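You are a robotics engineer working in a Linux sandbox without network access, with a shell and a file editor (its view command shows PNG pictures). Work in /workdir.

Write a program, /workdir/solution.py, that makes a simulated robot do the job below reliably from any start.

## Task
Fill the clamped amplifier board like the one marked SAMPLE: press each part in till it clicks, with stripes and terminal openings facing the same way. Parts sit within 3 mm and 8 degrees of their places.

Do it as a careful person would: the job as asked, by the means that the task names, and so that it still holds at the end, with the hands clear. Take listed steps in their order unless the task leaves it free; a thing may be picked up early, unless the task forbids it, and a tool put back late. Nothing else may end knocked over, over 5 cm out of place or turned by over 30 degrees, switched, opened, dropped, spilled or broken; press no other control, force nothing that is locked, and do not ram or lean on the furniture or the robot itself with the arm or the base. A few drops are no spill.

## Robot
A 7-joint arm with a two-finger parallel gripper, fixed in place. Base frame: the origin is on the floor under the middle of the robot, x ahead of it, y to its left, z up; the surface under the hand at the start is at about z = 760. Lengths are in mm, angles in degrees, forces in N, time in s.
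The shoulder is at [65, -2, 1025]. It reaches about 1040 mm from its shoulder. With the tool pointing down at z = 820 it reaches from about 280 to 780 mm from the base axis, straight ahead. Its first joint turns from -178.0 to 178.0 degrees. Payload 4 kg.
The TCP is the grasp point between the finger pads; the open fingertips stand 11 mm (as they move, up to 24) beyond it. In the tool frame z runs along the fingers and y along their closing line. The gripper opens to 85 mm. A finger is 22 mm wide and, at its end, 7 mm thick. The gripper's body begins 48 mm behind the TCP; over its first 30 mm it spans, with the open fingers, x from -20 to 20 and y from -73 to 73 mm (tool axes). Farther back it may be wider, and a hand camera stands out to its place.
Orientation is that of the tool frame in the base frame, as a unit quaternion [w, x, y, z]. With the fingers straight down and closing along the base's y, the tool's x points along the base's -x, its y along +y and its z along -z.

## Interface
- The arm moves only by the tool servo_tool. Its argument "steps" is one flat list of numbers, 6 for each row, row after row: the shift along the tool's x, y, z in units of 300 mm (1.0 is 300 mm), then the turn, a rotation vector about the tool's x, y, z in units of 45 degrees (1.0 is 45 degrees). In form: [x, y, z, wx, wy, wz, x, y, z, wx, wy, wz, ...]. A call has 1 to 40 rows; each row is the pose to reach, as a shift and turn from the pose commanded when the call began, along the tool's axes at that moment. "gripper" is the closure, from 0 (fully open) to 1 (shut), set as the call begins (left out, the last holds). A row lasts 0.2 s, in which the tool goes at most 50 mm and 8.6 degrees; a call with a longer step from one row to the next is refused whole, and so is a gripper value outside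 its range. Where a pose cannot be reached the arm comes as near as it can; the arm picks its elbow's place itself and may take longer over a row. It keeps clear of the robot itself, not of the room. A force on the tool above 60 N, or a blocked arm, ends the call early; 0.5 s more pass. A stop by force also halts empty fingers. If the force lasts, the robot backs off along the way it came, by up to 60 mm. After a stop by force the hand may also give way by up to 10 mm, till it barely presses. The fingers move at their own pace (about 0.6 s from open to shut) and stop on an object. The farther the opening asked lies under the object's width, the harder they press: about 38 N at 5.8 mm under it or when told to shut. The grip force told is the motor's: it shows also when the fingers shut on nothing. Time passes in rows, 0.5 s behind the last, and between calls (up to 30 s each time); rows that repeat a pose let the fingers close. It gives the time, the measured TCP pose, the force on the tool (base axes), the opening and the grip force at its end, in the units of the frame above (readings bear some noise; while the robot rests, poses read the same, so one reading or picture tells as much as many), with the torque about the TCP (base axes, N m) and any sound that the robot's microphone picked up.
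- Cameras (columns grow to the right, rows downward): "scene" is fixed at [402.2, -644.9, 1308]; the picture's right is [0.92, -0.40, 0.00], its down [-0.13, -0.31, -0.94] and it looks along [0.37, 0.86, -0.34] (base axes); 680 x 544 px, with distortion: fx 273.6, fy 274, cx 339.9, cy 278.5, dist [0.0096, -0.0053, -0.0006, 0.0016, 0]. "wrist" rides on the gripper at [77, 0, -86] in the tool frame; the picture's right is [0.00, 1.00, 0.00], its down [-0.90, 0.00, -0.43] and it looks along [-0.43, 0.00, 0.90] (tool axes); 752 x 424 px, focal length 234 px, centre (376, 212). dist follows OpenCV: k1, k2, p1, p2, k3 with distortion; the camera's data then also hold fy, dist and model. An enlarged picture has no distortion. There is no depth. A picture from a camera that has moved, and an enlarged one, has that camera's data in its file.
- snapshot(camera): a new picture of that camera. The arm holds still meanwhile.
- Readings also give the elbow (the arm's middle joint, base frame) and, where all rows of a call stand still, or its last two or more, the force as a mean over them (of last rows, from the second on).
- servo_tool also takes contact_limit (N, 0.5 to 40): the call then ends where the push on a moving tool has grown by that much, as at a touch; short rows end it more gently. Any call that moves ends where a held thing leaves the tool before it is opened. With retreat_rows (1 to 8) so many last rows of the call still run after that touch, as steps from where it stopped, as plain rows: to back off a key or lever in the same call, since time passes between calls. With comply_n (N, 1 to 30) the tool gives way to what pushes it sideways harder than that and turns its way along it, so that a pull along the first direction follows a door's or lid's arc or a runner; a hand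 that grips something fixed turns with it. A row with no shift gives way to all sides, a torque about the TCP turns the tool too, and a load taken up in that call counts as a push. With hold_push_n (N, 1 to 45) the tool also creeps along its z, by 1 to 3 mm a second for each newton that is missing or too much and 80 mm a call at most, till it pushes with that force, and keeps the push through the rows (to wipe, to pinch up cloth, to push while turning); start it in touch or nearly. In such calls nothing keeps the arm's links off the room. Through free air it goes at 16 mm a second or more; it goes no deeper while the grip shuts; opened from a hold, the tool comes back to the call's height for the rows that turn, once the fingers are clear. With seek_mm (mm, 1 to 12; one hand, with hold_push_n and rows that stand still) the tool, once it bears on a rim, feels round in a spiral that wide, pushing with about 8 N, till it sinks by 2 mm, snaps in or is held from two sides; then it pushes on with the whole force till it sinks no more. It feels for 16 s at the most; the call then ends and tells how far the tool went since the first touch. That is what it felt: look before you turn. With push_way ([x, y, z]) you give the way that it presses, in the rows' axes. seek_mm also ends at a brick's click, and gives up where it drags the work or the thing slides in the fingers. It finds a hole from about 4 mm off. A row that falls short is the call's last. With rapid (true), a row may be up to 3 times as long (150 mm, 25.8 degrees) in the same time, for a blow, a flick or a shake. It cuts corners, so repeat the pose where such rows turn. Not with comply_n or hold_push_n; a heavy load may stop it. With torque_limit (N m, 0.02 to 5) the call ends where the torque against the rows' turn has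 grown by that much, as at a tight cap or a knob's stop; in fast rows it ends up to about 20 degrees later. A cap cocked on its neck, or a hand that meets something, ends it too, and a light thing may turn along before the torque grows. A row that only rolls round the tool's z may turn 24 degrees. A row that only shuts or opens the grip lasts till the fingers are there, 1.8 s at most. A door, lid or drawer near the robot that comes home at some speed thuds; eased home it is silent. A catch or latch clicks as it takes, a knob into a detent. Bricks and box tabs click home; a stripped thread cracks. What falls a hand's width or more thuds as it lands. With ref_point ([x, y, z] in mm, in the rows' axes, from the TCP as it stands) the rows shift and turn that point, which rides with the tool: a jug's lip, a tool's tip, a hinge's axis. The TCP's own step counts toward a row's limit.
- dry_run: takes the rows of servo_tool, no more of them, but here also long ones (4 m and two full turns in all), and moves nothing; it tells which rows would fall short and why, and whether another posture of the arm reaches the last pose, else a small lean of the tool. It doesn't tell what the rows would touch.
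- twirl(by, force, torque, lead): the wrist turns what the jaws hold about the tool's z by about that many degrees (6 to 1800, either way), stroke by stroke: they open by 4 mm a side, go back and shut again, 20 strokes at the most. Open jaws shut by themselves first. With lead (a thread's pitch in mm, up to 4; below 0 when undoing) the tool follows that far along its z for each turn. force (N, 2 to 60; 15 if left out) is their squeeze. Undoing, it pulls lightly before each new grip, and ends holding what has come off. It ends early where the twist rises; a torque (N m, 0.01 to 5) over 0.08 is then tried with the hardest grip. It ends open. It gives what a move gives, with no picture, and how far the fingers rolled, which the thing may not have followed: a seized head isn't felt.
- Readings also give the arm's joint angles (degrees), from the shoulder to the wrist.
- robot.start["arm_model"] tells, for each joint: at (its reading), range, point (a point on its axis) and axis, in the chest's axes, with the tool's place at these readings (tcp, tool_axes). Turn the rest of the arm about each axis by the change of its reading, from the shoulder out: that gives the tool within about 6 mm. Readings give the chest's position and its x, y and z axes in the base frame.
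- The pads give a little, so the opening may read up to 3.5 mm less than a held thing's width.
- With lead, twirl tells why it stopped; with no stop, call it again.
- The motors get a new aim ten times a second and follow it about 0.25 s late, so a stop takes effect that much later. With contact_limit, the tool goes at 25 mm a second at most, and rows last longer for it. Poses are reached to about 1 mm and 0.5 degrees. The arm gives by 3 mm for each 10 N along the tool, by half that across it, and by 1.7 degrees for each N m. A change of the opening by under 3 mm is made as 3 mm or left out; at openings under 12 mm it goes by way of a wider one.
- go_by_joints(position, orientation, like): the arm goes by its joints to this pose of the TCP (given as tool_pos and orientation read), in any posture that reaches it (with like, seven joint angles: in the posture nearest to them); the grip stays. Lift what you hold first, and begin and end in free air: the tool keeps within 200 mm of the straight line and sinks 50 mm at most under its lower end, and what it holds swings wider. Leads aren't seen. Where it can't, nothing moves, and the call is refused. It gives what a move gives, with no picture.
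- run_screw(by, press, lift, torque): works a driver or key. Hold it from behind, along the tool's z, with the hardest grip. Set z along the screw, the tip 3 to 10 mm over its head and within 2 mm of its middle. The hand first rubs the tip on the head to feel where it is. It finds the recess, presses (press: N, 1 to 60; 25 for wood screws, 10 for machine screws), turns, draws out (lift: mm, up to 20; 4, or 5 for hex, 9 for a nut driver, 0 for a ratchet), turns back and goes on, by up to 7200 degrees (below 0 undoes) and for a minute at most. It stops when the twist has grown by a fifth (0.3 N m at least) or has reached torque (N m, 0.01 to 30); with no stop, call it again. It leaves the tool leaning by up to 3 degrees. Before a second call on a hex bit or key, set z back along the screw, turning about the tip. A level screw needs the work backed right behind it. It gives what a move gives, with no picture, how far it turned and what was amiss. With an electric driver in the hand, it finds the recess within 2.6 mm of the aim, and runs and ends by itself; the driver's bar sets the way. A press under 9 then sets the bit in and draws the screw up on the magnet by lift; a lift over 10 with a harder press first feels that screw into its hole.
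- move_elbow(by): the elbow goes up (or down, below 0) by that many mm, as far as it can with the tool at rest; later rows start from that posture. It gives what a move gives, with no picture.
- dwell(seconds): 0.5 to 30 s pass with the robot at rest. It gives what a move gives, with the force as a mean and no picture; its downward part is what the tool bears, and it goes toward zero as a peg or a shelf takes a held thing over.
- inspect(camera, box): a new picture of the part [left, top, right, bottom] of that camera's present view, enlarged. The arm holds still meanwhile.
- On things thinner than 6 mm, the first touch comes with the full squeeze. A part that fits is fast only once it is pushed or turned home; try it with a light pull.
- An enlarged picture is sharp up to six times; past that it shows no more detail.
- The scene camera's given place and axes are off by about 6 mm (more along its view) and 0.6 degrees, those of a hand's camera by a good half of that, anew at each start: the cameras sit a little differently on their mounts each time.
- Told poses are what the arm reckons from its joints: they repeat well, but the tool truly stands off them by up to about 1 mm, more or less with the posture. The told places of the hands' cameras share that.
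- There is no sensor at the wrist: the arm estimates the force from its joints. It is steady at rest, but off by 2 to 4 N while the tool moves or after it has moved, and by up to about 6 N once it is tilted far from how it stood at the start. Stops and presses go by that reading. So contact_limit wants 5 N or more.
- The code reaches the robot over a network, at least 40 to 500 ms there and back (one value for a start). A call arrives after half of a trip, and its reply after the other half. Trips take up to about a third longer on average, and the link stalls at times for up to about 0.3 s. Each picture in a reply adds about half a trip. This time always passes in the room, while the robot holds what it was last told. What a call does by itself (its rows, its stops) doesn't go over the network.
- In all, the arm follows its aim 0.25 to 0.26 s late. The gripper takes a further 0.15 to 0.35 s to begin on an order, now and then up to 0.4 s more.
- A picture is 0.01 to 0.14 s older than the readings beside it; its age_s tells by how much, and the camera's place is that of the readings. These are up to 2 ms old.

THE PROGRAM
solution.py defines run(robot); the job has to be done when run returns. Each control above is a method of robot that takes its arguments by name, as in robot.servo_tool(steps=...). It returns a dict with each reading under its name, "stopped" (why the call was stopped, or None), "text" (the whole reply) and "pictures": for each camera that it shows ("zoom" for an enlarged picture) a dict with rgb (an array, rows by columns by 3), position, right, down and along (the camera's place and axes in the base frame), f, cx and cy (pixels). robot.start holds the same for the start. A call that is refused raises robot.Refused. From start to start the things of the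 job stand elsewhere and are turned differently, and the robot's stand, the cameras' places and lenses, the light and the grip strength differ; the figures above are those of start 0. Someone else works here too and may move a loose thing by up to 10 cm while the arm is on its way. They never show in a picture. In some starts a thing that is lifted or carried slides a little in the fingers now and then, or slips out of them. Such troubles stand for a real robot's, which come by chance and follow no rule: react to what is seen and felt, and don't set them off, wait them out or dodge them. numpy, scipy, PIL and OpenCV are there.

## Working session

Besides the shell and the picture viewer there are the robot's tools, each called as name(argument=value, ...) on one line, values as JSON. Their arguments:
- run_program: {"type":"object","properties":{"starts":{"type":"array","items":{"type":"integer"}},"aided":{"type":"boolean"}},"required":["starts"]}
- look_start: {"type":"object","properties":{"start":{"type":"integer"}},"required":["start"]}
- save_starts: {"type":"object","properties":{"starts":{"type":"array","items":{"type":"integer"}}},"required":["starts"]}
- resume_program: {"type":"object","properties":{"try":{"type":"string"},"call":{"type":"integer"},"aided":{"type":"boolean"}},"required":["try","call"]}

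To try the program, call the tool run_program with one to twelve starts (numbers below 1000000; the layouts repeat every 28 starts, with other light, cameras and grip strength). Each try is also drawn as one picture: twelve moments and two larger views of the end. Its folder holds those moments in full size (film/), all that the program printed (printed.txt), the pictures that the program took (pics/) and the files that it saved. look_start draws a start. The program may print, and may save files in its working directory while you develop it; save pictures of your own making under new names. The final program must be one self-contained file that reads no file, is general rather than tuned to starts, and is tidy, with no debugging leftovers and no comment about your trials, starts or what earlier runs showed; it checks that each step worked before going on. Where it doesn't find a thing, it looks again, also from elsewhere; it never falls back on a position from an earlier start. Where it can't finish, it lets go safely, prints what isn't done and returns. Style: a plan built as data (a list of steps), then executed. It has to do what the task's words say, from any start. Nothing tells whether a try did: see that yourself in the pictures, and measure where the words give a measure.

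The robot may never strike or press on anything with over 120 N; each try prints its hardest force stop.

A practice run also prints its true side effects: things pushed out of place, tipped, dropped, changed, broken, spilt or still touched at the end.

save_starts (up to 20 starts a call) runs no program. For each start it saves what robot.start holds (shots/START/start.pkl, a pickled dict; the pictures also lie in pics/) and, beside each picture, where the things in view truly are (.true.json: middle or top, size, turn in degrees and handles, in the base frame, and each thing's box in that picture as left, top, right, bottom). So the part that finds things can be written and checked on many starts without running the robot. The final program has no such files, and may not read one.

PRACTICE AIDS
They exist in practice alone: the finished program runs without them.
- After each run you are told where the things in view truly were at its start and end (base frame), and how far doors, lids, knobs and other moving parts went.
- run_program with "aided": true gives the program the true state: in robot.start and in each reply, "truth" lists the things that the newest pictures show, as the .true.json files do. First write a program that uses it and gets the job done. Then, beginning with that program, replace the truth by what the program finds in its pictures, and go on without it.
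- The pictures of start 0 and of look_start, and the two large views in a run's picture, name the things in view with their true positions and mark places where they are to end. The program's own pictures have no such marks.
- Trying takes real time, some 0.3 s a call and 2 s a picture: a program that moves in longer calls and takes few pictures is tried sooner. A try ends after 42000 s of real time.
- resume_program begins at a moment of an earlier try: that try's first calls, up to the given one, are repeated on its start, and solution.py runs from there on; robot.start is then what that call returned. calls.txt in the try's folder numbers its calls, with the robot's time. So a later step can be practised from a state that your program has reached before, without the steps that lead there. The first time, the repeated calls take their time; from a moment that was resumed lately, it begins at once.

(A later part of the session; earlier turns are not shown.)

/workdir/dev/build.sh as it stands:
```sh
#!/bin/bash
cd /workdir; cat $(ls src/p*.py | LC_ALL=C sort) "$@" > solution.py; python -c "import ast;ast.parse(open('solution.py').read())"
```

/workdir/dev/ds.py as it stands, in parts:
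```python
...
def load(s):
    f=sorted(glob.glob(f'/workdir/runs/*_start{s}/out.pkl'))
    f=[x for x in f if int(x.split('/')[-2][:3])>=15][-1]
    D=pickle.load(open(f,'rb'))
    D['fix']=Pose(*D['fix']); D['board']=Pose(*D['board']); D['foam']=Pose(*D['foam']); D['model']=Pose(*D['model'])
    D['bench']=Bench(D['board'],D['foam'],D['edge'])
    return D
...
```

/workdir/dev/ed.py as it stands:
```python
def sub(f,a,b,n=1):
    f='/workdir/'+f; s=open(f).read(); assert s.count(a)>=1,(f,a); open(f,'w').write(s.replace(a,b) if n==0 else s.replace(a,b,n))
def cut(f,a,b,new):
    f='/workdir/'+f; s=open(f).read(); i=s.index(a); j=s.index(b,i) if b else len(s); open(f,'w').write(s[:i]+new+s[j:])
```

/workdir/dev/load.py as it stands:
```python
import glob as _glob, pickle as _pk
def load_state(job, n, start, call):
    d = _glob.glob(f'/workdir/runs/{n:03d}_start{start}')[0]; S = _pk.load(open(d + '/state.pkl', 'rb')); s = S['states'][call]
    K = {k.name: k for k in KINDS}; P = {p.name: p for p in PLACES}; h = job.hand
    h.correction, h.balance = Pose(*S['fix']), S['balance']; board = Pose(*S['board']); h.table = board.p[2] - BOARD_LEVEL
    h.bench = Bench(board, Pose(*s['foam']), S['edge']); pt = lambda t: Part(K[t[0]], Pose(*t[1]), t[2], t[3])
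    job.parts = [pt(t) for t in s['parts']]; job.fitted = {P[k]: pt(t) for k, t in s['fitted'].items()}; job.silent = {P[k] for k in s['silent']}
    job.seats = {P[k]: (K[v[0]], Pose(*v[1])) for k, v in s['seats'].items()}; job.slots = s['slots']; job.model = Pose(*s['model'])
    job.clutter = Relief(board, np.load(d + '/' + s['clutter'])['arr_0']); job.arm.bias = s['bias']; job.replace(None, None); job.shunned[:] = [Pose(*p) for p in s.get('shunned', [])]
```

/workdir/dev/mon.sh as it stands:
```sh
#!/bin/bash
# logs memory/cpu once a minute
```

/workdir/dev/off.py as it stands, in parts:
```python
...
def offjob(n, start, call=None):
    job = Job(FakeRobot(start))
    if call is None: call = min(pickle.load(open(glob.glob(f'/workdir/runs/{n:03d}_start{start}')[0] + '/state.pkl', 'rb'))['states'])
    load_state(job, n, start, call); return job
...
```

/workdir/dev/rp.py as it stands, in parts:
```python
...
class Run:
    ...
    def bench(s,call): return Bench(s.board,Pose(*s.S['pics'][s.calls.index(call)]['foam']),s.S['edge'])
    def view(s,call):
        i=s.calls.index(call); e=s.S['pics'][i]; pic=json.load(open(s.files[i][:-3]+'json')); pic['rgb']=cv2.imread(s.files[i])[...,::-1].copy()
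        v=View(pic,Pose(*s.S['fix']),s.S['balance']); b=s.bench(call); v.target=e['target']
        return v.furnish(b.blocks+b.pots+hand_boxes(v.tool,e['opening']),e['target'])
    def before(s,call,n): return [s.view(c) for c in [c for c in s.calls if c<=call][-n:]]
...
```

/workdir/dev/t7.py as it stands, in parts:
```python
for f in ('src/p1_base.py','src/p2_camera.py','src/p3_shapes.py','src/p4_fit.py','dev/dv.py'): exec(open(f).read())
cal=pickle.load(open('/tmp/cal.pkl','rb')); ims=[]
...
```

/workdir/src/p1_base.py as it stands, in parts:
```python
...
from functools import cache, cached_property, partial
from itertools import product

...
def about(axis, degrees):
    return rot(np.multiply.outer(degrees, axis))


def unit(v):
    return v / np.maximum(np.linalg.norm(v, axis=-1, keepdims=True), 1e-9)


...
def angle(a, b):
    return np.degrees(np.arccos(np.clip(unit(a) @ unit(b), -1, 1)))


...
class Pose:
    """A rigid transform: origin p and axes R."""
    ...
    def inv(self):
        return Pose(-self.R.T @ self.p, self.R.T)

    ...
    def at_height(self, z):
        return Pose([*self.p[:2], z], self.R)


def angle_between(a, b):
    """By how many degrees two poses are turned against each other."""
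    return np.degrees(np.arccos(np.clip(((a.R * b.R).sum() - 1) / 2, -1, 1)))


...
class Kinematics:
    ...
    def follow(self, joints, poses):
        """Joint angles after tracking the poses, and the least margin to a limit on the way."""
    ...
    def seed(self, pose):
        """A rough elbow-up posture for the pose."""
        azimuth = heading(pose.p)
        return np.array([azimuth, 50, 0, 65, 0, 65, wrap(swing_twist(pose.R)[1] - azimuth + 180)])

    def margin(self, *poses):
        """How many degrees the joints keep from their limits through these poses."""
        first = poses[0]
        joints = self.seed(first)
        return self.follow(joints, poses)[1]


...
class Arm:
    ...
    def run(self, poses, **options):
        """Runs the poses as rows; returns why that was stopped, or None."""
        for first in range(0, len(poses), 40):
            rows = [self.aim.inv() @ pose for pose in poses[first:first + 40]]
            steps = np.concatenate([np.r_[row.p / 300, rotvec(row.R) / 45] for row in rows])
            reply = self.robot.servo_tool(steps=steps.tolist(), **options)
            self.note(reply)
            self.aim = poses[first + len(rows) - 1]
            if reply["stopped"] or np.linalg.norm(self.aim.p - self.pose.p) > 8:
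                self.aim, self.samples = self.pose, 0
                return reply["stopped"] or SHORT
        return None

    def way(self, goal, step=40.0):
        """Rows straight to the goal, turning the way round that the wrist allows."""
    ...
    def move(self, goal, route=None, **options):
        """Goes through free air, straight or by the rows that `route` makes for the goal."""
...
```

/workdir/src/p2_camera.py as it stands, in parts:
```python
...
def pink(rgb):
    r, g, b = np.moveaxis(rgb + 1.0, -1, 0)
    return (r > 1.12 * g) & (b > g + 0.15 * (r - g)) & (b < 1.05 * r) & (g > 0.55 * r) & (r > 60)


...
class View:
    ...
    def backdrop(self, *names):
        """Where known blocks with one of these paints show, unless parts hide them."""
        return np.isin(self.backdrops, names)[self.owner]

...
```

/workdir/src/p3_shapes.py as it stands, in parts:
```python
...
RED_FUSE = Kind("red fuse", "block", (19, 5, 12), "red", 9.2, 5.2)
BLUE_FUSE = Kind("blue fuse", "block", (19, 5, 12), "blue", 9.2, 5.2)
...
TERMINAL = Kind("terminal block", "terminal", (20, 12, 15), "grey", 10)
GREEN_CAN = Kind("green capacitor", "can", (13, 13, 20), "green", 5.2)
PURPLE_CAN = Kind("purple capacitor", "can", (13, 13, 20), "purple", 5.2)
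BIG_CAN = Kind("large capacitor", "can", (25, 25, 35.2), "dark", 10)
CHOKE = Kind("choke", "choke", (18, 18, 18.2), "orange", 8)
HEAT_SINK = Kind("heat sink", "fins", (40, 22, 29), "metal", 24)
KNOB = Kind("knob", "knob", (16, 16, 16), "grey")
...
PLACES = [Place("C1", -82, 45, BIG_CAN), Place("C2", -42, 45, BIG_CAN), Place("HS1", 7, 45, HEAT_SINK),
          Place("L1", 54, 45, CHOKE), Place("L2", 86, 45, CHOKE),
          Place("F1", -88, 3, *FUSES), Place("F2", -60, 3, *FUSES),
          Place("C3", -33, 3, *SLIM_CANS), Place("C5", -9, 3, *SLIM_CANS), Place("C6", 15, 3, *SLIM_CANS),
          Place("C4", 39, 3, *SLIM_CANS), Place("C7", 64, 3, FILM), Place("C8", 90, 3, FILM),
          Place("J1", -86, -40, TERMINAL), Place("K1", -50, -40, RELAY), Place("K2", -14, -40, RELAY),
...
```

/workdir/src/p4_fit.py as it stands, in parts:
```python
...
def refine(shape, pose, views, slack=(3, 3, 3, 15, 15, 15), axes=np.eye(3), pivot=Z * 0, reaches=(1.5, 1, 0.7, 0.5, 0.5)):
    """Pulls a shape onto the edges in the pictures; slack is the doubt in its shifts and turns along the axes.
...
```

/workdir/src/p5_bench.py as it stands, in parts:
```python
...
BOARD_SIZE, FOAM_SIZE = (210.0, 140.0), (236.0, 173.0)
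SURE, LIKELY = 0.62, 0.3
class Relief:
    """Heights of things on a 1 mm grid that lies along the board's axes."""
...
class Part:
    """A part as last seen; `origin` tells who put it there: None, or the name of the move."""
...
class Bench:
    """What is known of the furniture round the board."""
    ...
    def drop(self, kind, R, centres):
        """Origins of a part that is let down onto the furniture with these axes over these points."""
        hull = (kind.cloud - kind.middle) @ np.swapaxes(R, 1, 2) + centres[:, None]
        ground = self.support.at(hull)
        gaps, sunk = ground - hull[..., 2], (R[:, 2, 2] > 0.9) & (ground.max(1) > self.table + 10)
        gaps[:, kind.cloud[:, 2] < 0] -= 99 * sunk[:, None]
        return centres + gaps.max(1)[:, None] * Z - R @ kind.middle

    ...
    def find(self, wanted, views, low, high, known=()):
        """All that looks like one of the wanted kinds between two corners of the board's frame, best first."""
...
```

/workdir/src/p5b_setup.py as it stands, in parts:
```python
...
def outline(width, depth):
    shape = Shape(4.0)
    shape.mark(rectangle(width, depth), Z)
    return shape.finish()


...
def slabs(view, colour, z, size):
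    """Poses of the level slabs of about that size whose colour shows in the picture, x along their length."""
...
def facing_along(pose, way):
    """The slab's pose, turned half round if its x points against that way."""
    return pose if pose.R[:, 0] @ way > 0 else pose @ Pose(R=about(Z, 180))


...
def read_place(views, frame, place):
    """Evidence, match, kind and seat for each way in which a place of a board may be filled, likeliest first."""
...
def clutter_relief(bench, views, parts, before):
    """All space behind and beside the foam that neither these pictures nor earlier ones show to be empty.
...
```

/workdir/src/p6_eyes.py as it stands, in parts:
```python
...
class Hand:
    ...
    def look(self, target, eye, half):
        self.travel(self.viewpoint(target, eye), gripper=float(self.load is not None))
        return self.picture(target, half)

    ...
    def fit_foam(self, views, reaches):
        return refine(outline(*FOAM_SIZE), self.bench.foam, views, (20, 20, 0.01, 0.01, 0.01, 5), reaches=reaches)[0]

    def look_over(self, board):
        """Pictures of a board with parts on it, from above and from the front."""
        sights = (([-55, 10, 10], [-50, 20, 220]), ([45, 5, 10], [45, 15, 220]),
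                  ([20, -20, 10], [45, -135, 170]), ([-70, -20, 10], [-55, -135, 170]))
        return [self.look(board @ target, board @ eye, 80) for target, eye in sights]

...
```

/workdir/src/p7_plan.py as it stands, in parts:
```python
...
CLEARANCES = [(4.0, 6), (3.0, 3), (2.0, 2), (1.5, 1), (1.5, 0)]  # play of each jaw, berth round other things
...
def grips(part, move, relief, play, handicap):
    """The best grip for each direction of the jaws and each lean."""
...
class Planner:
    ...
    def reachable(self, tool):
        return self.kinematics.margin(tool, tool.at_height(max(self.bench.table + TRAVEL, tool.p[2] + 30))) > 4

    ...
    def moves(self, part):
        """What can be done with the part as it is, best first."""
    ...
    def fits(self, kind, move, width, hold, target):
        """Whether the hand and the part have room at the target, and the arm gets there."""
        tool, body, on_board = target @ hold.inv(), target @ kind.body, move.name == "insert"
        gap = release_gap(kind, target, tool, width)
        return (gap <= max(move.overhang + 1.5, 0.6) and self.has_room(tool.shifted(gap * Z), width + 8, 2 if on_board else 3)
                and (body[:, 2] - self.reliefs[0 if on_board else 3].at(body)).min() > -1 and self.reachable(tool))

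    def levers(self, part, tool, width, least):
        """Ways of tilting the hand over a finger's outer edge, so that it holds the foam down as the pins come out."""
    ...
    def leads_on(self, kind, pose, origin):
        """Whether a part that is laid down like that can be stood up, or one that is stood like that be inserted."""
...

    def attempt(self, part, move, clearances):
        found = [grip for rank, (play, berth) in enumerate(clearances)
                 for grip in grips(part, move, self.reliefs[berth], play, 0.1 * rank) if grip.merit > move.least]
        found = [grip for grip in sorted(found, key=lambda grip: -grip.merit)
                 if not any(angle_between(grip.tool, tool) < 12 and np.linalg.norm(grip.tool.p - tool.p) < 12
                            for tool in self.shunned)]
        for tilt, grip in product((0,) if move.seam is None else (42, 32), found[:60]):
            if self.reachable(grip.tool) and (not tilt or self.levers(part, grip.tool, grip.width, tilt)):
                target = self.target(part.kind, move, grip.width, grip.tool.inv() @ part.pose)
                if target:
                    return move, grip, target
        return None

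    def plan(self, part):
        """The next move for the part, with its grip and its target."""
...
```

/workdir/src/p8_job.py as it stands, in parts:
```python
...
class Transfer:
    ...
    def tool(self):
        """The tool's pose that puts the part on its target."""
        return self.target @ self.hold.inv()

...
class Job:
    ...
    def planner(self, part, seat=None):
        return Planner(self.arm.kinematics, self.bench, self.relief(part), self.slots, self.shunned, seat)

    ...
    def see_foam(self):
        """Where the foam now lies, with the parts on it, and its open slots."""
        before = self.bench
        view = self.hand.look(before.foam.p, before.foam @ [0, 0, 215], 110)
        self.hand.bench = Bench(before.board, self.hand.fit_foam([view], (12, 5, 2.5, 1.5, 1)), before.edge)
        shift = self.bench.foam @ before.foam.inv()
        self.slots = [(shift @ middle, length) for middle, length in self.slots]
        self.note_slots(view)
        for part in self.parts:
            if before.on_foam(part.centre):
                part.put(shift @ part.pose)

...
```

```bash
cd /workdir && cat > /tmp/a.py <<'E'
exec(open('/workdir/dev/off.py').read())
job=offjob(25,22); b=job.bench; job.clutter=Relief(b.board,b.table); job.parts=[]; K=job.arm.kinematics
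for kind,yaw in ((GREEN_CAN,90),(CHOKE,0),(CHOKE,30)):
    seat=next(s for k,s in job.seats.values() if k is kind)
    R=about(Z,yaw+7)@about(X,90); c=about(Z,7)@[885,0,0]; part=Part(kind,Pose(b.drop(kind,R[None],c[None])[0],R)); job.parts=[part]
    pl=job.planner(part,seat); mv=pl.moves(part)[-1]; print(kind.name,yaw)
    for g in sorted(grips(part,mv,pl.reliefs[6],4,0),key=lambda g:-g.merit):
        t=g.tool; up=t.at_height(865); j,m=K.follow(K.seed(t),[t]); out=t.R[:,2]@unit(t.p*[1,1,0])
        if out>.2: print(round(g.merit,2),round(angle(t.R[:,2],-Z)),'w',round(g.width),'out',out.round(2),'cam',(t.R[:,0]@unit(t.p*[1,1,0])).round(1),np.round(m),np.round(K.margin(t,up)),j.round())
E
timeout 300 python /tmp/a.py
```

```text
green capacitor 90
0.78 15 w 13 out 0.26 cam 1.0 -inf -inf [ 7. 86.  1. -1. -1. 79. -0.]
0.78 15 w 13 out 0.26 cam -1.0 -inf -inf [  7.  86.   1.  -1.  -1.  79. 180.]
0.48 30 w 13 out 0.5 cam 0.9 27.0 27.0 [ 8. 66.  1. 52. -0. 33. -0.]
0.48 30 w 13 out 0.5 cam -0.9 -25.0 -25.0 [  8.  66.   1.  52.  -0.  33. 180.]
0.33 45 w 13 out 0.71 cam 0.7 -6.0 -6.0 [ 8. 62.  1. 73.  0.  0. -1.]
0.3 15 w 19 out 0.24 cam -0.9 -inf -inf [   5.   81.   -2.   11.   -4.   74. -154.]
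0.3 15 w 19 out 0.24 cam 0.9 -inf -inf [ 5. 81. -2. 11. -4. 74. 26.]
0.29 60 w 13 out 0.87 cam 0.5 -34.0 -34.0 [  8.  65.   1.  84.  -0. -28.  -1.]
0.27 15 w 19 out 0.24 cam -0.9 -inf -inf [ 10.  81.   4.  11.   2.  74. 155.]
0.27 15 w 19 out 0.24 cam 0.9 -inf -inf [ 10.  81.   4.  11.   2.  74. -25.]
0.26 45 w 27 out 0.26 cam 0.3 -inf -inf [-11.  86. -21.  15. -23.  75.  90.]
0.24 15 w 15 out 0.26 cam -1.0 -inf -inf [   7.   87.    0.   -3.   -3.   81. -172.]
0.24 15 w 15 out 0.26 cam 1.0 -inf -inf [ 7. 87.  0. -3. -3. 80.  8.]
0.23 15 w 15 out 0.26 cam -1.0 -inf -inf [  8.  87.   3.  -3.  -0.  80. 172.]
0.23 15 w 15 out 0.26 cam 1.0 -inf -inf [ 8. 87.  3. -3. -0. 81. -8.]
0.22 45 w 27 out 0.27 cam 0.3 -inf -inf [ 26.  84.  24.  17.  21.  73. -90.]
0.18 60 w 27 out 0.31 cam 0.2 -inf -inf [ -9. 103. -30. -17. -30.  91.  90.]
0.17 60 w 27 out 0.33 cam 0.2 -inf -inf [ 23. 102.  33. -18.  26.  92. -89.]
0.07 15 w 23 out 0.2 cam -0.8 -inf -inf [   3.   79.   -4.   15.   -6.   74. -137.]
0.07 15 w 23 out 0.2 cam 0.8 -inf -inf [ 3. 79. -4. 15. -6. 74. 43.]
0.04 15 w 22 out 0.21 cam -0.8 -inf -inf [ 12.  79.   6.  15.   4.  74. 138.]
0.04 15 w 22 out 0.21 cam 0.8 -inf -inf [ 12.  79.   6.  15.   4.  74. -42.]
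-0.14 30 w 26 out 0.3 cam -0.5 -inf -inf [  -3.   88.  -12.    0.  -15.   78. -115.]
-0.14 30 w 26 out 0.3 cam 0.5 -inf -inf [ -3.  88. -12.   0. -15.  78.  65.]
-0.14 30 w 26 out 0.3 cam -0.5 -inf -inf [ 18.  87.  15.   1.  12.  78. 115.]
-0.14 30 w 26 out 0.3 cam 0.5 -inf -inf [ 18.  87.  15.   1.  12.  78. -65.]
choke 0
0.57 15 w 26 out 0.26 cam -1.0 -inf -inf [  8.  85.   3.  -0.  -0.  79. 171.]
0.57 15 w 26 out 0.26 cam 1.0 -inf -inf [ 8. 85.  3. -0. -0. 79. -9.]
0.54 15 w 24 out 0.26 cam 1.0 -inf -inf [ 8. 86.  2. -1. -1. 80. -1.]
0.54 15 w 24 out 0.26 cam -1.0 -inf -inf [  8.  86.   2.  -1.  -1.  80. 179.]
0.52 15 w 26 out 0.26 cam -1.0 -inf -inf [   7.   82.    0.    9.   -2.   74. -171.]
0.52 15 w 26 out 0.26 cam 1.0 -inf -inf [ 7. 82.  0.  9. -2. 74.  9.]
0.5 15 w 27 out 0.24 cam -0.9 -inf -inf [ 10.  82.   4.   9.   2.  75. 155.]
0.5 15 w 27 out 0.24 cam 0.9 -inf -inf [ 10.  82.   4.   9.   2.  75. -25.]
0.48 15 w 27 out 0.24 cam -0.9 -inf -inf [   5.   81.   -2.   10.   -4.   74. -154.]
0.48 15 w 27 out 0.24 cam 0.9 -inf -inf [ 5. 81. -2. 10. -4. 74. 26.]
0.43 15 w 27 out 0.21 cam -0.8 -inf -inf [ 12.  79.   6.  15.   4.  74. 138.]
0.43 15 w 27 out 0.21 cam 0.8 -inf -inf [ 12.  79.   6.  15.   4.  74. -42.]
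0.42 15 w 27 out 0.2 cam -0.8 -inf -inf [   3.   79.   -4.   15.   -6.   73. -137.]
0.42 15 w 27 out 0.2 cam 0.8 -inf -inf [ 3. 79. -4. 15. -6. 73. 43.]
0.4 30 w 27 out 0.46 cam -0.8 9.0 7.0 [ 16.  68.  10.  46.   7.  40. 146.]
0.4 30 w 27 out 0.46 cam 0.8 29.0 26.0 [ 16.  68.  10.  46.   7.  40. -34.]
0.4 30 w 26 out 0.5 cam -0.9 -13.0 -14.0 [ 11.  66.   4.  51.   2.  34. 168.]
0.4 30 w 26 out 0.5 cam 0.9 28.0 28.0 [ 11.  66.   4.  51.   2.  34. -12.]
0.37 30 w 27 out 0.46 cam -0.8 9.0 7.0 [  -0.   69.   -9.   43.   -8.   41. -146.]
0.37 30 w 27 out 0.46 cam 0.8 26.0 23.0 [-0. 69. -9. 43. -8. 41. 34.]
0.37 30 w 24 out 0.5 cam 0.9 27.0 27.0 [ 8. 66.  1. 51. -0. 33. -1.]
0.37 30 w 24 out 0.5 cam -0.9 -24.0 -24.0 [  8.  66.   1.  51.  -0.  33. 179.]
0.32 30 w 27 out 0.4 cam -0.7 17.0 12.0 [ 19.  73.  13.  34.  11.  53. 128.]
0.32 30 w 27 out 0.4 cam 0.7 17.0 12.0 [ 19.  73.  13.  34.  11.  53. -52.]
0.32 30 w 26 out 0.5 cam -0.9 -13.0 -14.0 [   5.   67.   -3.   49.   -3.   34. -168.]
0.32 30 w 26 out 0.5 cam 0.9 28.0 28.0 [ 5. 67. -3. 49. -3. 34. 12.]
0.31 45 w 27 out 0.65 cam 0.7 6.0 6.0 [ 28.  66.  27.  67.  10.  12. -49.]
0.31 30 w 27 out 0.39 cam -0.7 15.0 11.0 [  -3.   74.  -12.   32.  -13.   53. -127.]
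0.31 30 w 27 out 0.39 cam 0.7 15.0 11.0 [ -3.  74. -12.  32. -13.  53.  53.]
0.28 45 w 27 out 0.65 cam 0.7 7.0 7.0 [-12.  68. -27.  64. -10.  13.  49.]
0.28 30 w 25 out 0.3 cam -0.5 -inf -inf [  -2.   88.  -12.   -0.  -15.   78. -115.]
0.28 30 w 25 out 0.3 cam 0.5 -inf -inf [ -2.  88. -12.  -0. -15.  78.  65.]
0.26 30 w 25 out 0.31 cam -0.5 -inf -inf [ 17.  87.  15.   0.  12.  78. 115.]
0.26 30 w 25 out 0.31 cam 0.5 -inf -inf [ 17.  87.  15.   0.  12.  78. -65.]
0.25 60 w 26 out 0.86 cam 0.5 -31.0 -31.0 [ -8.  68. -21.  81.   5. -25.  19.]
0.24 45 w 24 out 0.71 cam 0.7 -5.0 -5.0 [ 8. 62.  1. 72.  0.  1. -1.]
0.23 45 w 27 out 0.56 cam 0.6 25.0 25.0 [ 31.  71.  29.  54.  18.  31. -71.]
0.22 45 w 26 out 0.7 cam 0.7 -3.0 -3.0 [ -1.  63. -11.  70.  -3.   3.  17.]
0.22 60 w 27 out 0.8 cam 0.5 -13.0 -13.0 [ 44.  77.  51.  78.  -1.  -7. -61.]
0.21 45 w 27 out 0.56 cam 0.6 26.0 26.0 [-15.  73. -28.  52. -18.  32.  71.]
0.19 60 w 27 out 0.8 cam 0.5 -13.0 -13.0 [-27.  80. -51.  74.   2.  -7.  61.]
0.19 45 w 23 out 0.27 cam 0.3 -inf -inf [ 26.  85.  23.  17.  21.  74. -89.]
0.18 45 w 26 out 0.7 cam 0.7 -4.0 -4.0 [ 16.  62.  12.  72.   3.   2. -18.]
0.18 45 w 23 out 0.26 cam 0.3 -inf -inf [-10.  86. -21.  15. -23.  75.  90.]
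0.17 60 w 26 out 0.86 cam 0.5 -32.0 -32.0 [ 24.  66.  22.  84.  -5. -26. -20.]
0.17 60 w 24 out 0.87 cam 0.5 -34.0 -34.0 [  9.  65.   2.  83.  -0. -28.  -2.]
0.16 45 w 25 out 0.42 cam 0.4 13.0 11.0 [-12.  81. -24.  30. -22.  57.  82.]
0.16 45 w 25 out 0.43 cam 0.4 14.0 13.0 [ 28.  79.  26.  31.  21.  56. -81.]
0.14 60 w 27 out 0.69 cam 0.4 13.0 13.0 [ 45.  80.  52.  64.  18.  19. -90.]
0.11 60 w 27 out 0.68 cam 0.4 13.0 13.0 [-27.  83. -52.  60. -17.  19.  90.]
0.1 60 w 23 out 0.33 cam 0.2 -inf -inf [ 24. 102.  33. -16.  26.  91. -90.]
0.1 60 w 23 out 0.32 cam 0.2 -inf -inf [ -9. 102. -30. -15. -29.  90.  91.]
0.1 60 w 25 out 0.52 cam 0.3 22.0 22.0 [ 37.  84.  39.  39.  27.  50. -97.]
0.07 60 w 25 out 0.51 cam 0.3 20.0 20.0 [-21.  86. -38.  37. -28.  51.  98.]
choke 30
0.68 30 w 18 out 0.25 cam 0.4 -inf -inf [ 20.  81.  15.  15.  13.  73. -74.]
0.68 30 w 18 out 0.25 cam -0.4 -inf -inf [ 20.  81.  15.  15.  13.  73. 106.]
0.57 15 w 26 out 0.24 cam -0.9 -inf -inf [   5.   82.   -2.    7.   -4.   76. -154.]
0.57 15 w 26 out 0.24 cam 0.9 -inf -inf [ 5. 82. -2.  7. -4. 76. 26.]
0.54 15 w 24 out 0.22 cam 0.8 -inf -inf [ 4. 80. -3. 12. -5. 74. 34.]
0.54 15 w 24 out 0.22 cam -0.8 -inf -inf [   4.   80.   -3.   12.   -5.   74. -146.]
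0.52 15 w 26 out 0.2 cam -0.8 -inf -inf [   4.   79.   -4.   15.   -6.   73. -138.]
0.52 15 w 26 out 0.2 cam 0.8 -inf -inf [ 4. 79. -4. 15. -6. 73. 42.]
0.52 45 w 18 out 0.35 cam 0.3 -inf -inf [ 23.  91.  24.   1.  20.  78. -81.]
0.5 15 w 27 out 0.26 cam -1.0 -inf -inf [   7.   85.    0.   -0.   -2.   79. -172.]
0.5 15 w 27 out 0.26 cam 1.0 -inf -inf [ 7. 85.  0. -0. -2. 79.  8.]
0.49 15 w 23 out 0.21 cam -0.8 -inf -inf [ 12.  79.   6.  15.   4.  73. 138.]
0.49 15 w 23 out 0.21 cam 0.8 -inf -inf [ 12.  79.   6.  15.   4.  73. -42.]
0.48 60 w 18 out 0.43 cam 0.2 -11.0 -11.0 [ 28.  94.  34.   6.  26.  75. -92.]
0.42 15 w 27 out 0.26 cam -1.0 -inf -inf [  8.  85.   2.  -0.  -0.  79. 172.]
0.42 15 w 27 out 0.26 cam 1.0 -inf -inf [ 8. 85.  2. -0. -0. 79. -8.]
0.42 15 w 25 out 0.24 cam -0.9 -inf -inf [ 10.  82.   4.   8.   2.  75. 155.]
0.42 15 w 25 out 0.24 cam 0.9 -inf -inf [ 10.  82.   4.   8.   2.  75. -25.]
0.4 30 w 27 out 0.5 cam -0.9 -13.0 -14.0 [   4.   66.   -4.   52.   -3.   33. -168.]
0.4 30 w 27 out 0.5 cam 0.9 27.0 27.0 [ 4. 66. -4. 52. -3. 33. 12.]
0.4 30 w 26 out 0.46 cam -0.8 10.0 7.0 [  -1.   68.   -9.   46.   -8.   40. -145.]
0.4 30 w 26 out 0.46 cam 0.8 29.0 26.0 [-1. 68. -9. 46. -8. 40. 35.]
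0.37 30 w 27 out 0.3 cam -0.5 -inf -inf [  -2.   88.  -12.   -0.  -15.   78. -116.]
0.37 30 w 27 out 0.3 cam 0.5 -inf -inf [ -2.  88. -12.  -0. -15.  78.  64.]
0.37 30 w 24 out 0.43 cam 0.7 25.0 21.0 [ -2.  70. -11.  42. -11.  45.  44.]
0.37 30 w 24 out 0.43 cam -0.7 19.0 16.0 [  -2.   70.  -11.   42.  -11.   45. -136.]
0.32 30 w 23 out 0.4 cam -0.7 17.0 12.0 [ 19.  73.  13.  34.  11.  53. 128.]
0.32 30 w 23 out 0.4 cam 0.7 17.0 12.0 [ 19.  73.  13.  34.  11.  53. -52.]
0.32 30 w 27 out 0.5 cam -0.9 -13.0 -14.0 [ 11.  66.   4.  51.   2.  34. 168.]
0.32 30 w 27 out 0.5 cam 0.9 28.0 28.0 [ 11.  66.   4.  51.   2.  34. -12.]
0.32 30 w 26 out 0.39 cam -0.7 16.0 12.0 [  -3.   74.  -12.   33.  -13.   53. -127.]
0.32 30 w 26 out 0.39 cam 0.7 16.0 12.0 [ -3.  74. -12.  33. -13.  53.  53.]
0.31 45 w 27 out 0.7 cam 0.7 -5.0 -5.0 [ -1.  63. -12.  72.  -3.   1.  18.]
0.28 45 w 27 out 0.42 cam 0.4 13.0 12.0 [-12.  80. -24.  30. -22.  56.  82.]
0.26 30 w 25 out 0.46 cam -0.8 9.0 7.0 [ 16.  68.  10.  46.   7.  40. 146.]
0.26 30 w 25 out 0.46 cam 0.8 29.0 26.0 [ 16.  68.  10.  46.   7.  40. -34.]
0.25 60 w 26 out 0.68 cam 0.4 13.0 13.0 [-28.  83. -52.  61. -17.  19.  90.]
0.24 45 w 24 out 0.61 cam 0.6 14.0 14.0 [-15.  70. -29.  61. -15.  20.  61.]
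0.23 45 w 27 out 0.7 cam 0.7 -4.0 -4.0 [ 16.  62.  12.  72.   3.   2. -17.]
0.22 45 w 26 out 0.56 cam 0.6 25.0 25.0 [-15.  73. -28.  52. -18.  31.  71.]
0.22 60 w 27 out 0.86 cam 0.5 -32.0 -32.0 [ -8.  67. -21.  83.   5. -26.  20.]
0.21 45 w 27 out 0.26 cam 0.3 -inf -inf [-10.  86. -21.  15. -23.  74.  90.]
0.19 60 w 27 out 0.52 cam 0.3 20.0 20.0 [-21.  86. -38.  37. -28.  50.  98.]
0.19 45 w 23 out 0.56 cam 0.6 26.0 26.0 [ 30.  71.  29.  54.  18.  32. -70.]
0.18 45 w 26 out 0.65 cam 0.7 6.0 6.0 [-13.  68. -27.  65. -10.  12.  49.]
0.17 60 w 26 out 0.8 cam 0.5 -13.0 -13.0 [-27.  80. -51.  75.   2.  -7.  61.]
0.17 60 w 24 out 0.75 cam 0.4 -2.0 -2.0 [-29.  83. -55.  69.  -6.   4.  77.]
0.16 45 w 25 out 0.65 cam 0.7 7.0 7.0 [ 28.  66.  27.  66.  10.  13. -49.]
0.14 60 w 27 out 0.86 cam 0.5 -32.0 -32.0 [ 24.  66.  21.  84.  -5. -26. -20.]
0.12 30 w 20 out 0.31 cam -0.5 -inf -inf [ 17.  87.  15.   0.  12.  78. 116.]
0.12 30 w 20 out 0.31 cam 0.5 -inf -inf [ 17.  87.  15.   0.  12.  78. -64.]
0.11 60 w 27 out 0.32 cam 0.2 -inf -inf [ -8. 103. -30. -16. -29.  90.  90.]
0.1 60 w 23 out 0.69 cam 0.4 13.0 13.0 [ 44.  80.  52.  63.  18.  19. -89.]
0.1 60 w 25 out 0.8 cam 0.5 -13.0 -13.0 [ 43.  77.  51.  78.  -1.  -7. -60.]
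-0.03 60 w 20 out 0.53 cam 0.3 21.0 21.0 [ 36.  84.  39.  38.  26.  50. -96.]
-0.06 60 w 20 out 0.33 cam 0.2 -inf -inf [ 24. 102.  33. -16.  26.  91. -90.]
-0.09 45 w 20 out 0.43 cam 0.4 14.0 13.0 [ 28.  79.  26.  31.  21.  56. -81.]
```

```bash
cd /workdir && cat > /tmp/a.py <<'E'
exec(open('/workdir/dev/off.py').read())
job=offjob(25,22); b=job.bench; job.clutter=Relief(b.board,b.table); job.parts=[]; K=job.arm.kinematics
kind,yaw=GREEN_CAN,90
seat=next(s for k,s in job.seats.values() if k is kind)
R=about(Z,yaw+7)@about(X,90); c=about(Z,7)@[885,0,0]; part=Part(kind,Pose(b.drop(kind,R[None],c[None])[0],R)); job.parts=[part]
pl=job.planner(part,seat); mv=pl.moves(part)[-1]
G=sorted([g for r,(p,be) in enumerate(CLEARANCES) for g in grips(part,mv,pl.reliefs[be],p,.1*r)],key=lambda g:-g.merit)
print(len(G),[i for i,g in enumerate(G) if pl.reachable(g.tool)][:5])
g=next(g for g in G if pl.reachable(g.tool)); T=list(mv.targets(pl))[:11]
print([int(bool(pl.leads_on(kind,t,'lay'))) for t in T],[int(pl.fits(kind,mv,g.width,g.tool.inv()@part.pose,t)) for t in T])
E
timeout 300 python /tmp/a.py
```

```text
665 [76, 136, 224, 331, 431]
[0, 0, 1, 1, 0, 1, 1, 0, 0, 0, 0] [0, 0, 0, 0, 0, 1, 1, 1, 1, 1, 1]
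```

```bash
cd /workdir && cat > /tmp/e.py <<'E'
exec(open('/workdir/dev/ed.py').read())
sub('src/p1_base.py','from itertools import product','from itertools import islice, product')
cut('src/p7_plan.py','        found = [grip for grip in sorted(found','        return None\n\n    def plan','''        found.sort(key=lambda grip: -grip.merit)
        for tilt in (0,) if move.seam is None else (42, 32):
            for grip in islice(filter(self.usable, found), 60):
                if not tilt or self.levers(part, grip.tool, grip.width, tilt):
                    target = self.target(part.kind, move, grip.width, grip.tool.inv() @ part.pose)
                    if target:
                        return move, grip, target
''')
sub('src/p7_plan.py','''    def attempt(''','''    def usable(self, grip):
        """Whether the arm gets to a grip, and no grip like it has failed before."""
        return self.reachable(grip.tool) and not any(
            angle_between(grip.tool, tool) < 12 and np.linalg.norm(grip.tool.p - tool.p) < 12 for tool in self.shunned)

    def attempt(''')
E
python /tmp/e.py; cat > /tmp/a.py <<'E'
exec(open('/workdir/dev/off.py').read())
job=offjob(25,22); b=job.bench; job.clutter=Relief(b.board,b.table); job.parts=[]
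w=int(sys.argv[1])
for kind in [[RED_FUSE,GREEN_CAN,BIG_CAN],[HEAT_SINK,TERMINAL,CHOKE,KNOB]][w]:
    seat=next(s for k,s in job.seats.values() if k is kind); o=''
    for yaw in range(0,360,30):
        R=about(Z,yaw+7)@about(X,90); c=about(Z,7)@[885,0,0]; part=Part(kind,Pose(b.drop(kind,R[None],c[None])[0],R)); job.parts=[part]
        try: m,g,t=job.planner(part,seat).plan(part); o+=f' {m.name[0]}{angle(g.tool.R[:,2],-Z):.0f}/{g.width:.0f}/{g.merit:.1f}'
        except Trouble: o+=' FAIL'
    print(kind.name,o,flush=True)
E
(timeout 550 python /tmp/a.py 0 > /tmp/o0 2>&1 &  timeout 550 python /tmp/a.py 1 > /tmp/o1 2>&1; wait); cat /tmp/o0 /tmp/o1
```

```text
red fuse  l45/22/-0.3 FAIL l30/19/0.1 l30/19/0.1 l30/19/0.1 l30/22/-0.2 l45/22/-0.3 l30/22/-0.2 l30/19/0.1 l30/19/0.1 l30/19/0.1 l30/22/-0.2
green capacitor  l30/27/0.4 l30/27/0.4 l30/13/0.5 l30/13/0.5 l30/13/0.5 l30/27/0.4 l30/27/0.4 l30/27/0.4 l30/13/0.5 l30/13/0.5 l30/13/0.5 l30/27/0.4
large capacitor  l30/43/0.5 l30/43/0.5 l30/25/0.6 l30/25/0.6 l30/25/0.6 l30/43/0.5 l30/43/0.5 l30/43/0.5 s55/25/0.5 l30/25/0.6 l30/25/0.6 l30/43/0.5
heat sink  l30/47/0.2 l30/47/0.2 l30/40/0.5 l30/40/0.5 l30/40/0.5 l30/49/0.2 l30/47/0.2 l30/49/0.2 s55/40/0.4 l30/40/0.5 l30/40/0.5 l30/49/0.2
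terminal block  l30/25/0.2 l30/25/0.2 l30/20/0.5 l30/20/0.5 l30/20/0.5 l30/25/0.2 l30/25/0.2 l30/25/0.2 l30/20/0.5 l30/20/0.5 l30/20/0.5 l30/25/0.1
choke  l30/27/0.4 l30/27/0.4 l30/18/0.7 l30/18/0.7 l30/18/0.7 l30/26/0.4 l30/26/0.4 l30/26/0.4 l30/18/0.7 l30/18/0.7 l30/18/0.7 l30/26/0.4
knob  l30/16/0.4 l30/16/0.4 l30/16/0.7 l30/16/0.7 l30/16/0.7 l30/16/0.4 l30/16/0.4 l30/16/0.4 s50/16/0.3 l30/16/0.7 s50/16/0.3 l30/16/0.4
```

```bash
cd /workdir && cat > /tmp/a.py <<'E'
exec(open('/workdir/dev/rp.py').read())
import re
for st in (0,6,17,22):
    r=Run(25,st); C=[int(l[1:].split()[0]) for l in open(r.dir+'/log.txt') if '] foam [' in l][::6]; o=[]
    for c in C:
        v=r.view(c); b=r.bench(c); f=lambda p: refine(outline(*FOAM_SIZE),p,[v],(20,20,.01,.01,.01,5),reaches=(12,5,2.5,1.5,1))
        p,s=f(b.foam); p2,s2=f(b.foam@Pose([25,20,0])); p3,s3=f(b.foam@Pose([60,0,0])); o.append(f'{s:.2f}/{s2:.2f}/{s3:.2f}/{len(slabs(v,pink,b.foam.p[2],FOAM_SIZE))}')
    print(st,*o)
E
timeout 400 python /tmp/a.py
```

```text
0 0.40/0.17/0.13/0 0.46/0.13/0.18/0 0.38/0.16/0.24/1 0.48/0.14/0.42/1 0.46/0.11/0.12/0 0.41/0.09/0.16/0 0.47/0.06/0.15/1 0.43/0.11/0.17/1 0.46/0.15/0.28/1
6 0.53/0.14/0.35/1 0.34/0.11/0.19/1 0.36/0.14/0.13/0 0.43/0.14/0.29/1 0.44/0.12/0.16/1 0.34/0.09/0.35/1 0.41/0.10/0.26/1 0.56/0.12/0.35/1 0.48/0.11/0.34/1
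17 0.45/0.11/0.23/1 0.35/0.13/0.12/0 0.34/0.12/0.20/0 0.36/0.08/0.09/0 0.38/0.09/0.17/1
22 0.44/0.13/0.24/1 0.46/0.16/0.15/0 0.58/0.14/0.46/1 0.57/0.17/0.37/1 0.55/0.13/0.49/1 0.45/0.10/0.13/0 0.48/0.11/0.21/1
```

```bash
cd /workdir && cat > /tmp/e.py <<'E'
exec(open('/workdir/dev/ed.py').read())
sub('src/p6_eyes.py','''    def look_over(''','''    def look_at_foam(self):
        """Measures anew where the foam lies, from farther off if it has been moved; returns a picture of it."""
        foam, board, edge = self.bench.foam, self.bench.board, self.bench.edge
        view = self.look(foam.p, foam @ [0, 0, 215], 110)
        if (pink(view.rgb) & view.backdrop("table")).sum() > 1500 * view.zoom ** 2:
            for pose in slabs(self.look(foam.p, foam @ [0, -60, 360], 300), pink, foam.p[2], FOAM_SIZE):
                self.bench = Bench(board, facing_along(pose, foam.R[:, 0]), edge)
                view = self.look(pose.p, pose @ [0, 0, 215], 110)
        self.bench = Bench(board, self.fit_foam([view], (12, 5, 2.5, 1.5, 1)), edge)
        return view

    def look_over(''')
sub('src/p8_job.py','''        view = self.hand.look(before.foam.p, before.foam @ [0, 0, 215], 110)
        self.hand.bench = Bench(before.board, self.hand.fit_foam([view], (12, 5, 2.5, 1.5, 1)), before.edge)
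''','''        view = self.hand.look_at_foam()
''')
E
python /tmp/e.py; cat > /tmp/a.py <<'E'
exec(open('/workdir/dev/rp.py').read())
import resource,time
r=Run(25,0); C=[int(l[1:].split()[0]) for l in open(r.dir+'/log.txt') if '] foam [' in l][::8]
print([round((pink(v.rgb)&v.backdrop('table')).sum()/v.zoom**2) for v in map(r.view,C)])
vs=r.before(62,15); b=r.bench(r.calls[r.calls.index(62)]); t=time.time()
L=b.find([k for p in PLACES for k in p.kinds[:1]]+[BLUE_FUSE,PURPLE_CAN,PURPLE_CAN],vs,(-50,b.edge),(540,190)); print(len(L),[round(p.score,2) for p in L],time.time()-t)
t=time.time(); c=clutter_relief(b,vs,[p for p in L if p.score>SURE],None); print(time.time()-t,np.abs(c.heights-np.load(r.dir+'/clutter62.npz')['arr_0']).mean(), resource.getrusage(0).ru_maxrss//1024)
vs=r.before(32,4); m=Pose(*r.S['states'][62]['model']); print([(p.name,round(read_place(vs,m,p)[0][1],1)) for p in PLACES[:4]])
E
timeout 400 python /tmp/a.py 2>&1 | sed 's/np.float64//g'; python -m pyflakes --version; dev/build.sh dev/trace.py; free -m
```

```text
[33, 10, 19, 45, 64, 25, 67]
33 [(0.96), (0.85), (0.8), (0.8), (0.78), (0.74), (0.74), (0.73), (0.71), (0.7), (0.68), (0.67), (0.67), (0.67), (0.65), (0.64), (0.63), (0.62), (0.52), (0.52), (0.51), (0.51), (0.51), (0.5), (0.49), (0.48), (0.46), (0.44), (0.42), (0.41), (0.38), (0.36), (0.31)] 33.85616850852966
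1.0176889896392822 0.22037862 369
[('C1', (0.0)), ('C2', (0.0)), ('HS1', (0.0)), ('L1', (0.0))]
               total        used        free      shared  buff/cache   available
Mem:            3984         343        3530          13         340        3641
Swap:              0           0           0
python3.13: No module named pyflakes
```

```bash
cd /workdir && head -3 runs/025_start0/log.txt | cut -c1-160; cat > /tmp/a.py <<'E'
exec(open('/workdir/dev/rp.py').read())
r=Run(25,0); c=int(open(r.dir+'/log.txt').readline()[1:].split()[0])
vs=r.before(c,4); m=Pose(*r.S['states'][62]['model']); print([(p.name,round(float(read_place(vs,m,p)[0][1]),1)) for p in PLACES[:6]], m.p, [v.target.round() for v in vs], r.calls[:20])
E
timeout 400 python /tmp/a.py
```

```text
[24 48s] sample l5 l6 h6 c6 c6 r7 b6 g6 p6 p5 g6 f7 f7 t4 r8 r9 t3 k7 k7
[58 133s] study terminal block at [-126.7   96.8   -8. ] tilt 90 score 0.65 moved 0.5 1 ERR [ 0.4  1.7 -0.4] yaw 1 tilt 90
[62 142s] study terminal block at [  18.2 -132.4   -9.5] tilt 90 score 0.70 moved 1.6 1 ERR [ 0.7 -0.6 -1.9] yaw -0 tilt 90
[('C1', 0.5), ('C2', 0.6), ('HS1', 0.6), ('L1', 0.6), ('L2', 0.6), ('F1', 0.7)] [186.83 552.2  781.27] [array([151., 582., 791.]), array([215., 518., 791.]), array([215., 518., 791.]), array([151., 582., 791.])] [4, 6, 8, 10, 12, 14, 16, 18, 20, 22, 24, 26, 28, 30, 32, 34, 36, 38, 40, 42]
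```

```bash
cd /workdir && cat dev/mon.sh; (nohup dev/mon.sh >/dev/null 2>&1 &)
```

```text
#!/bin/bash
# logs memory/cpu once a minute
```

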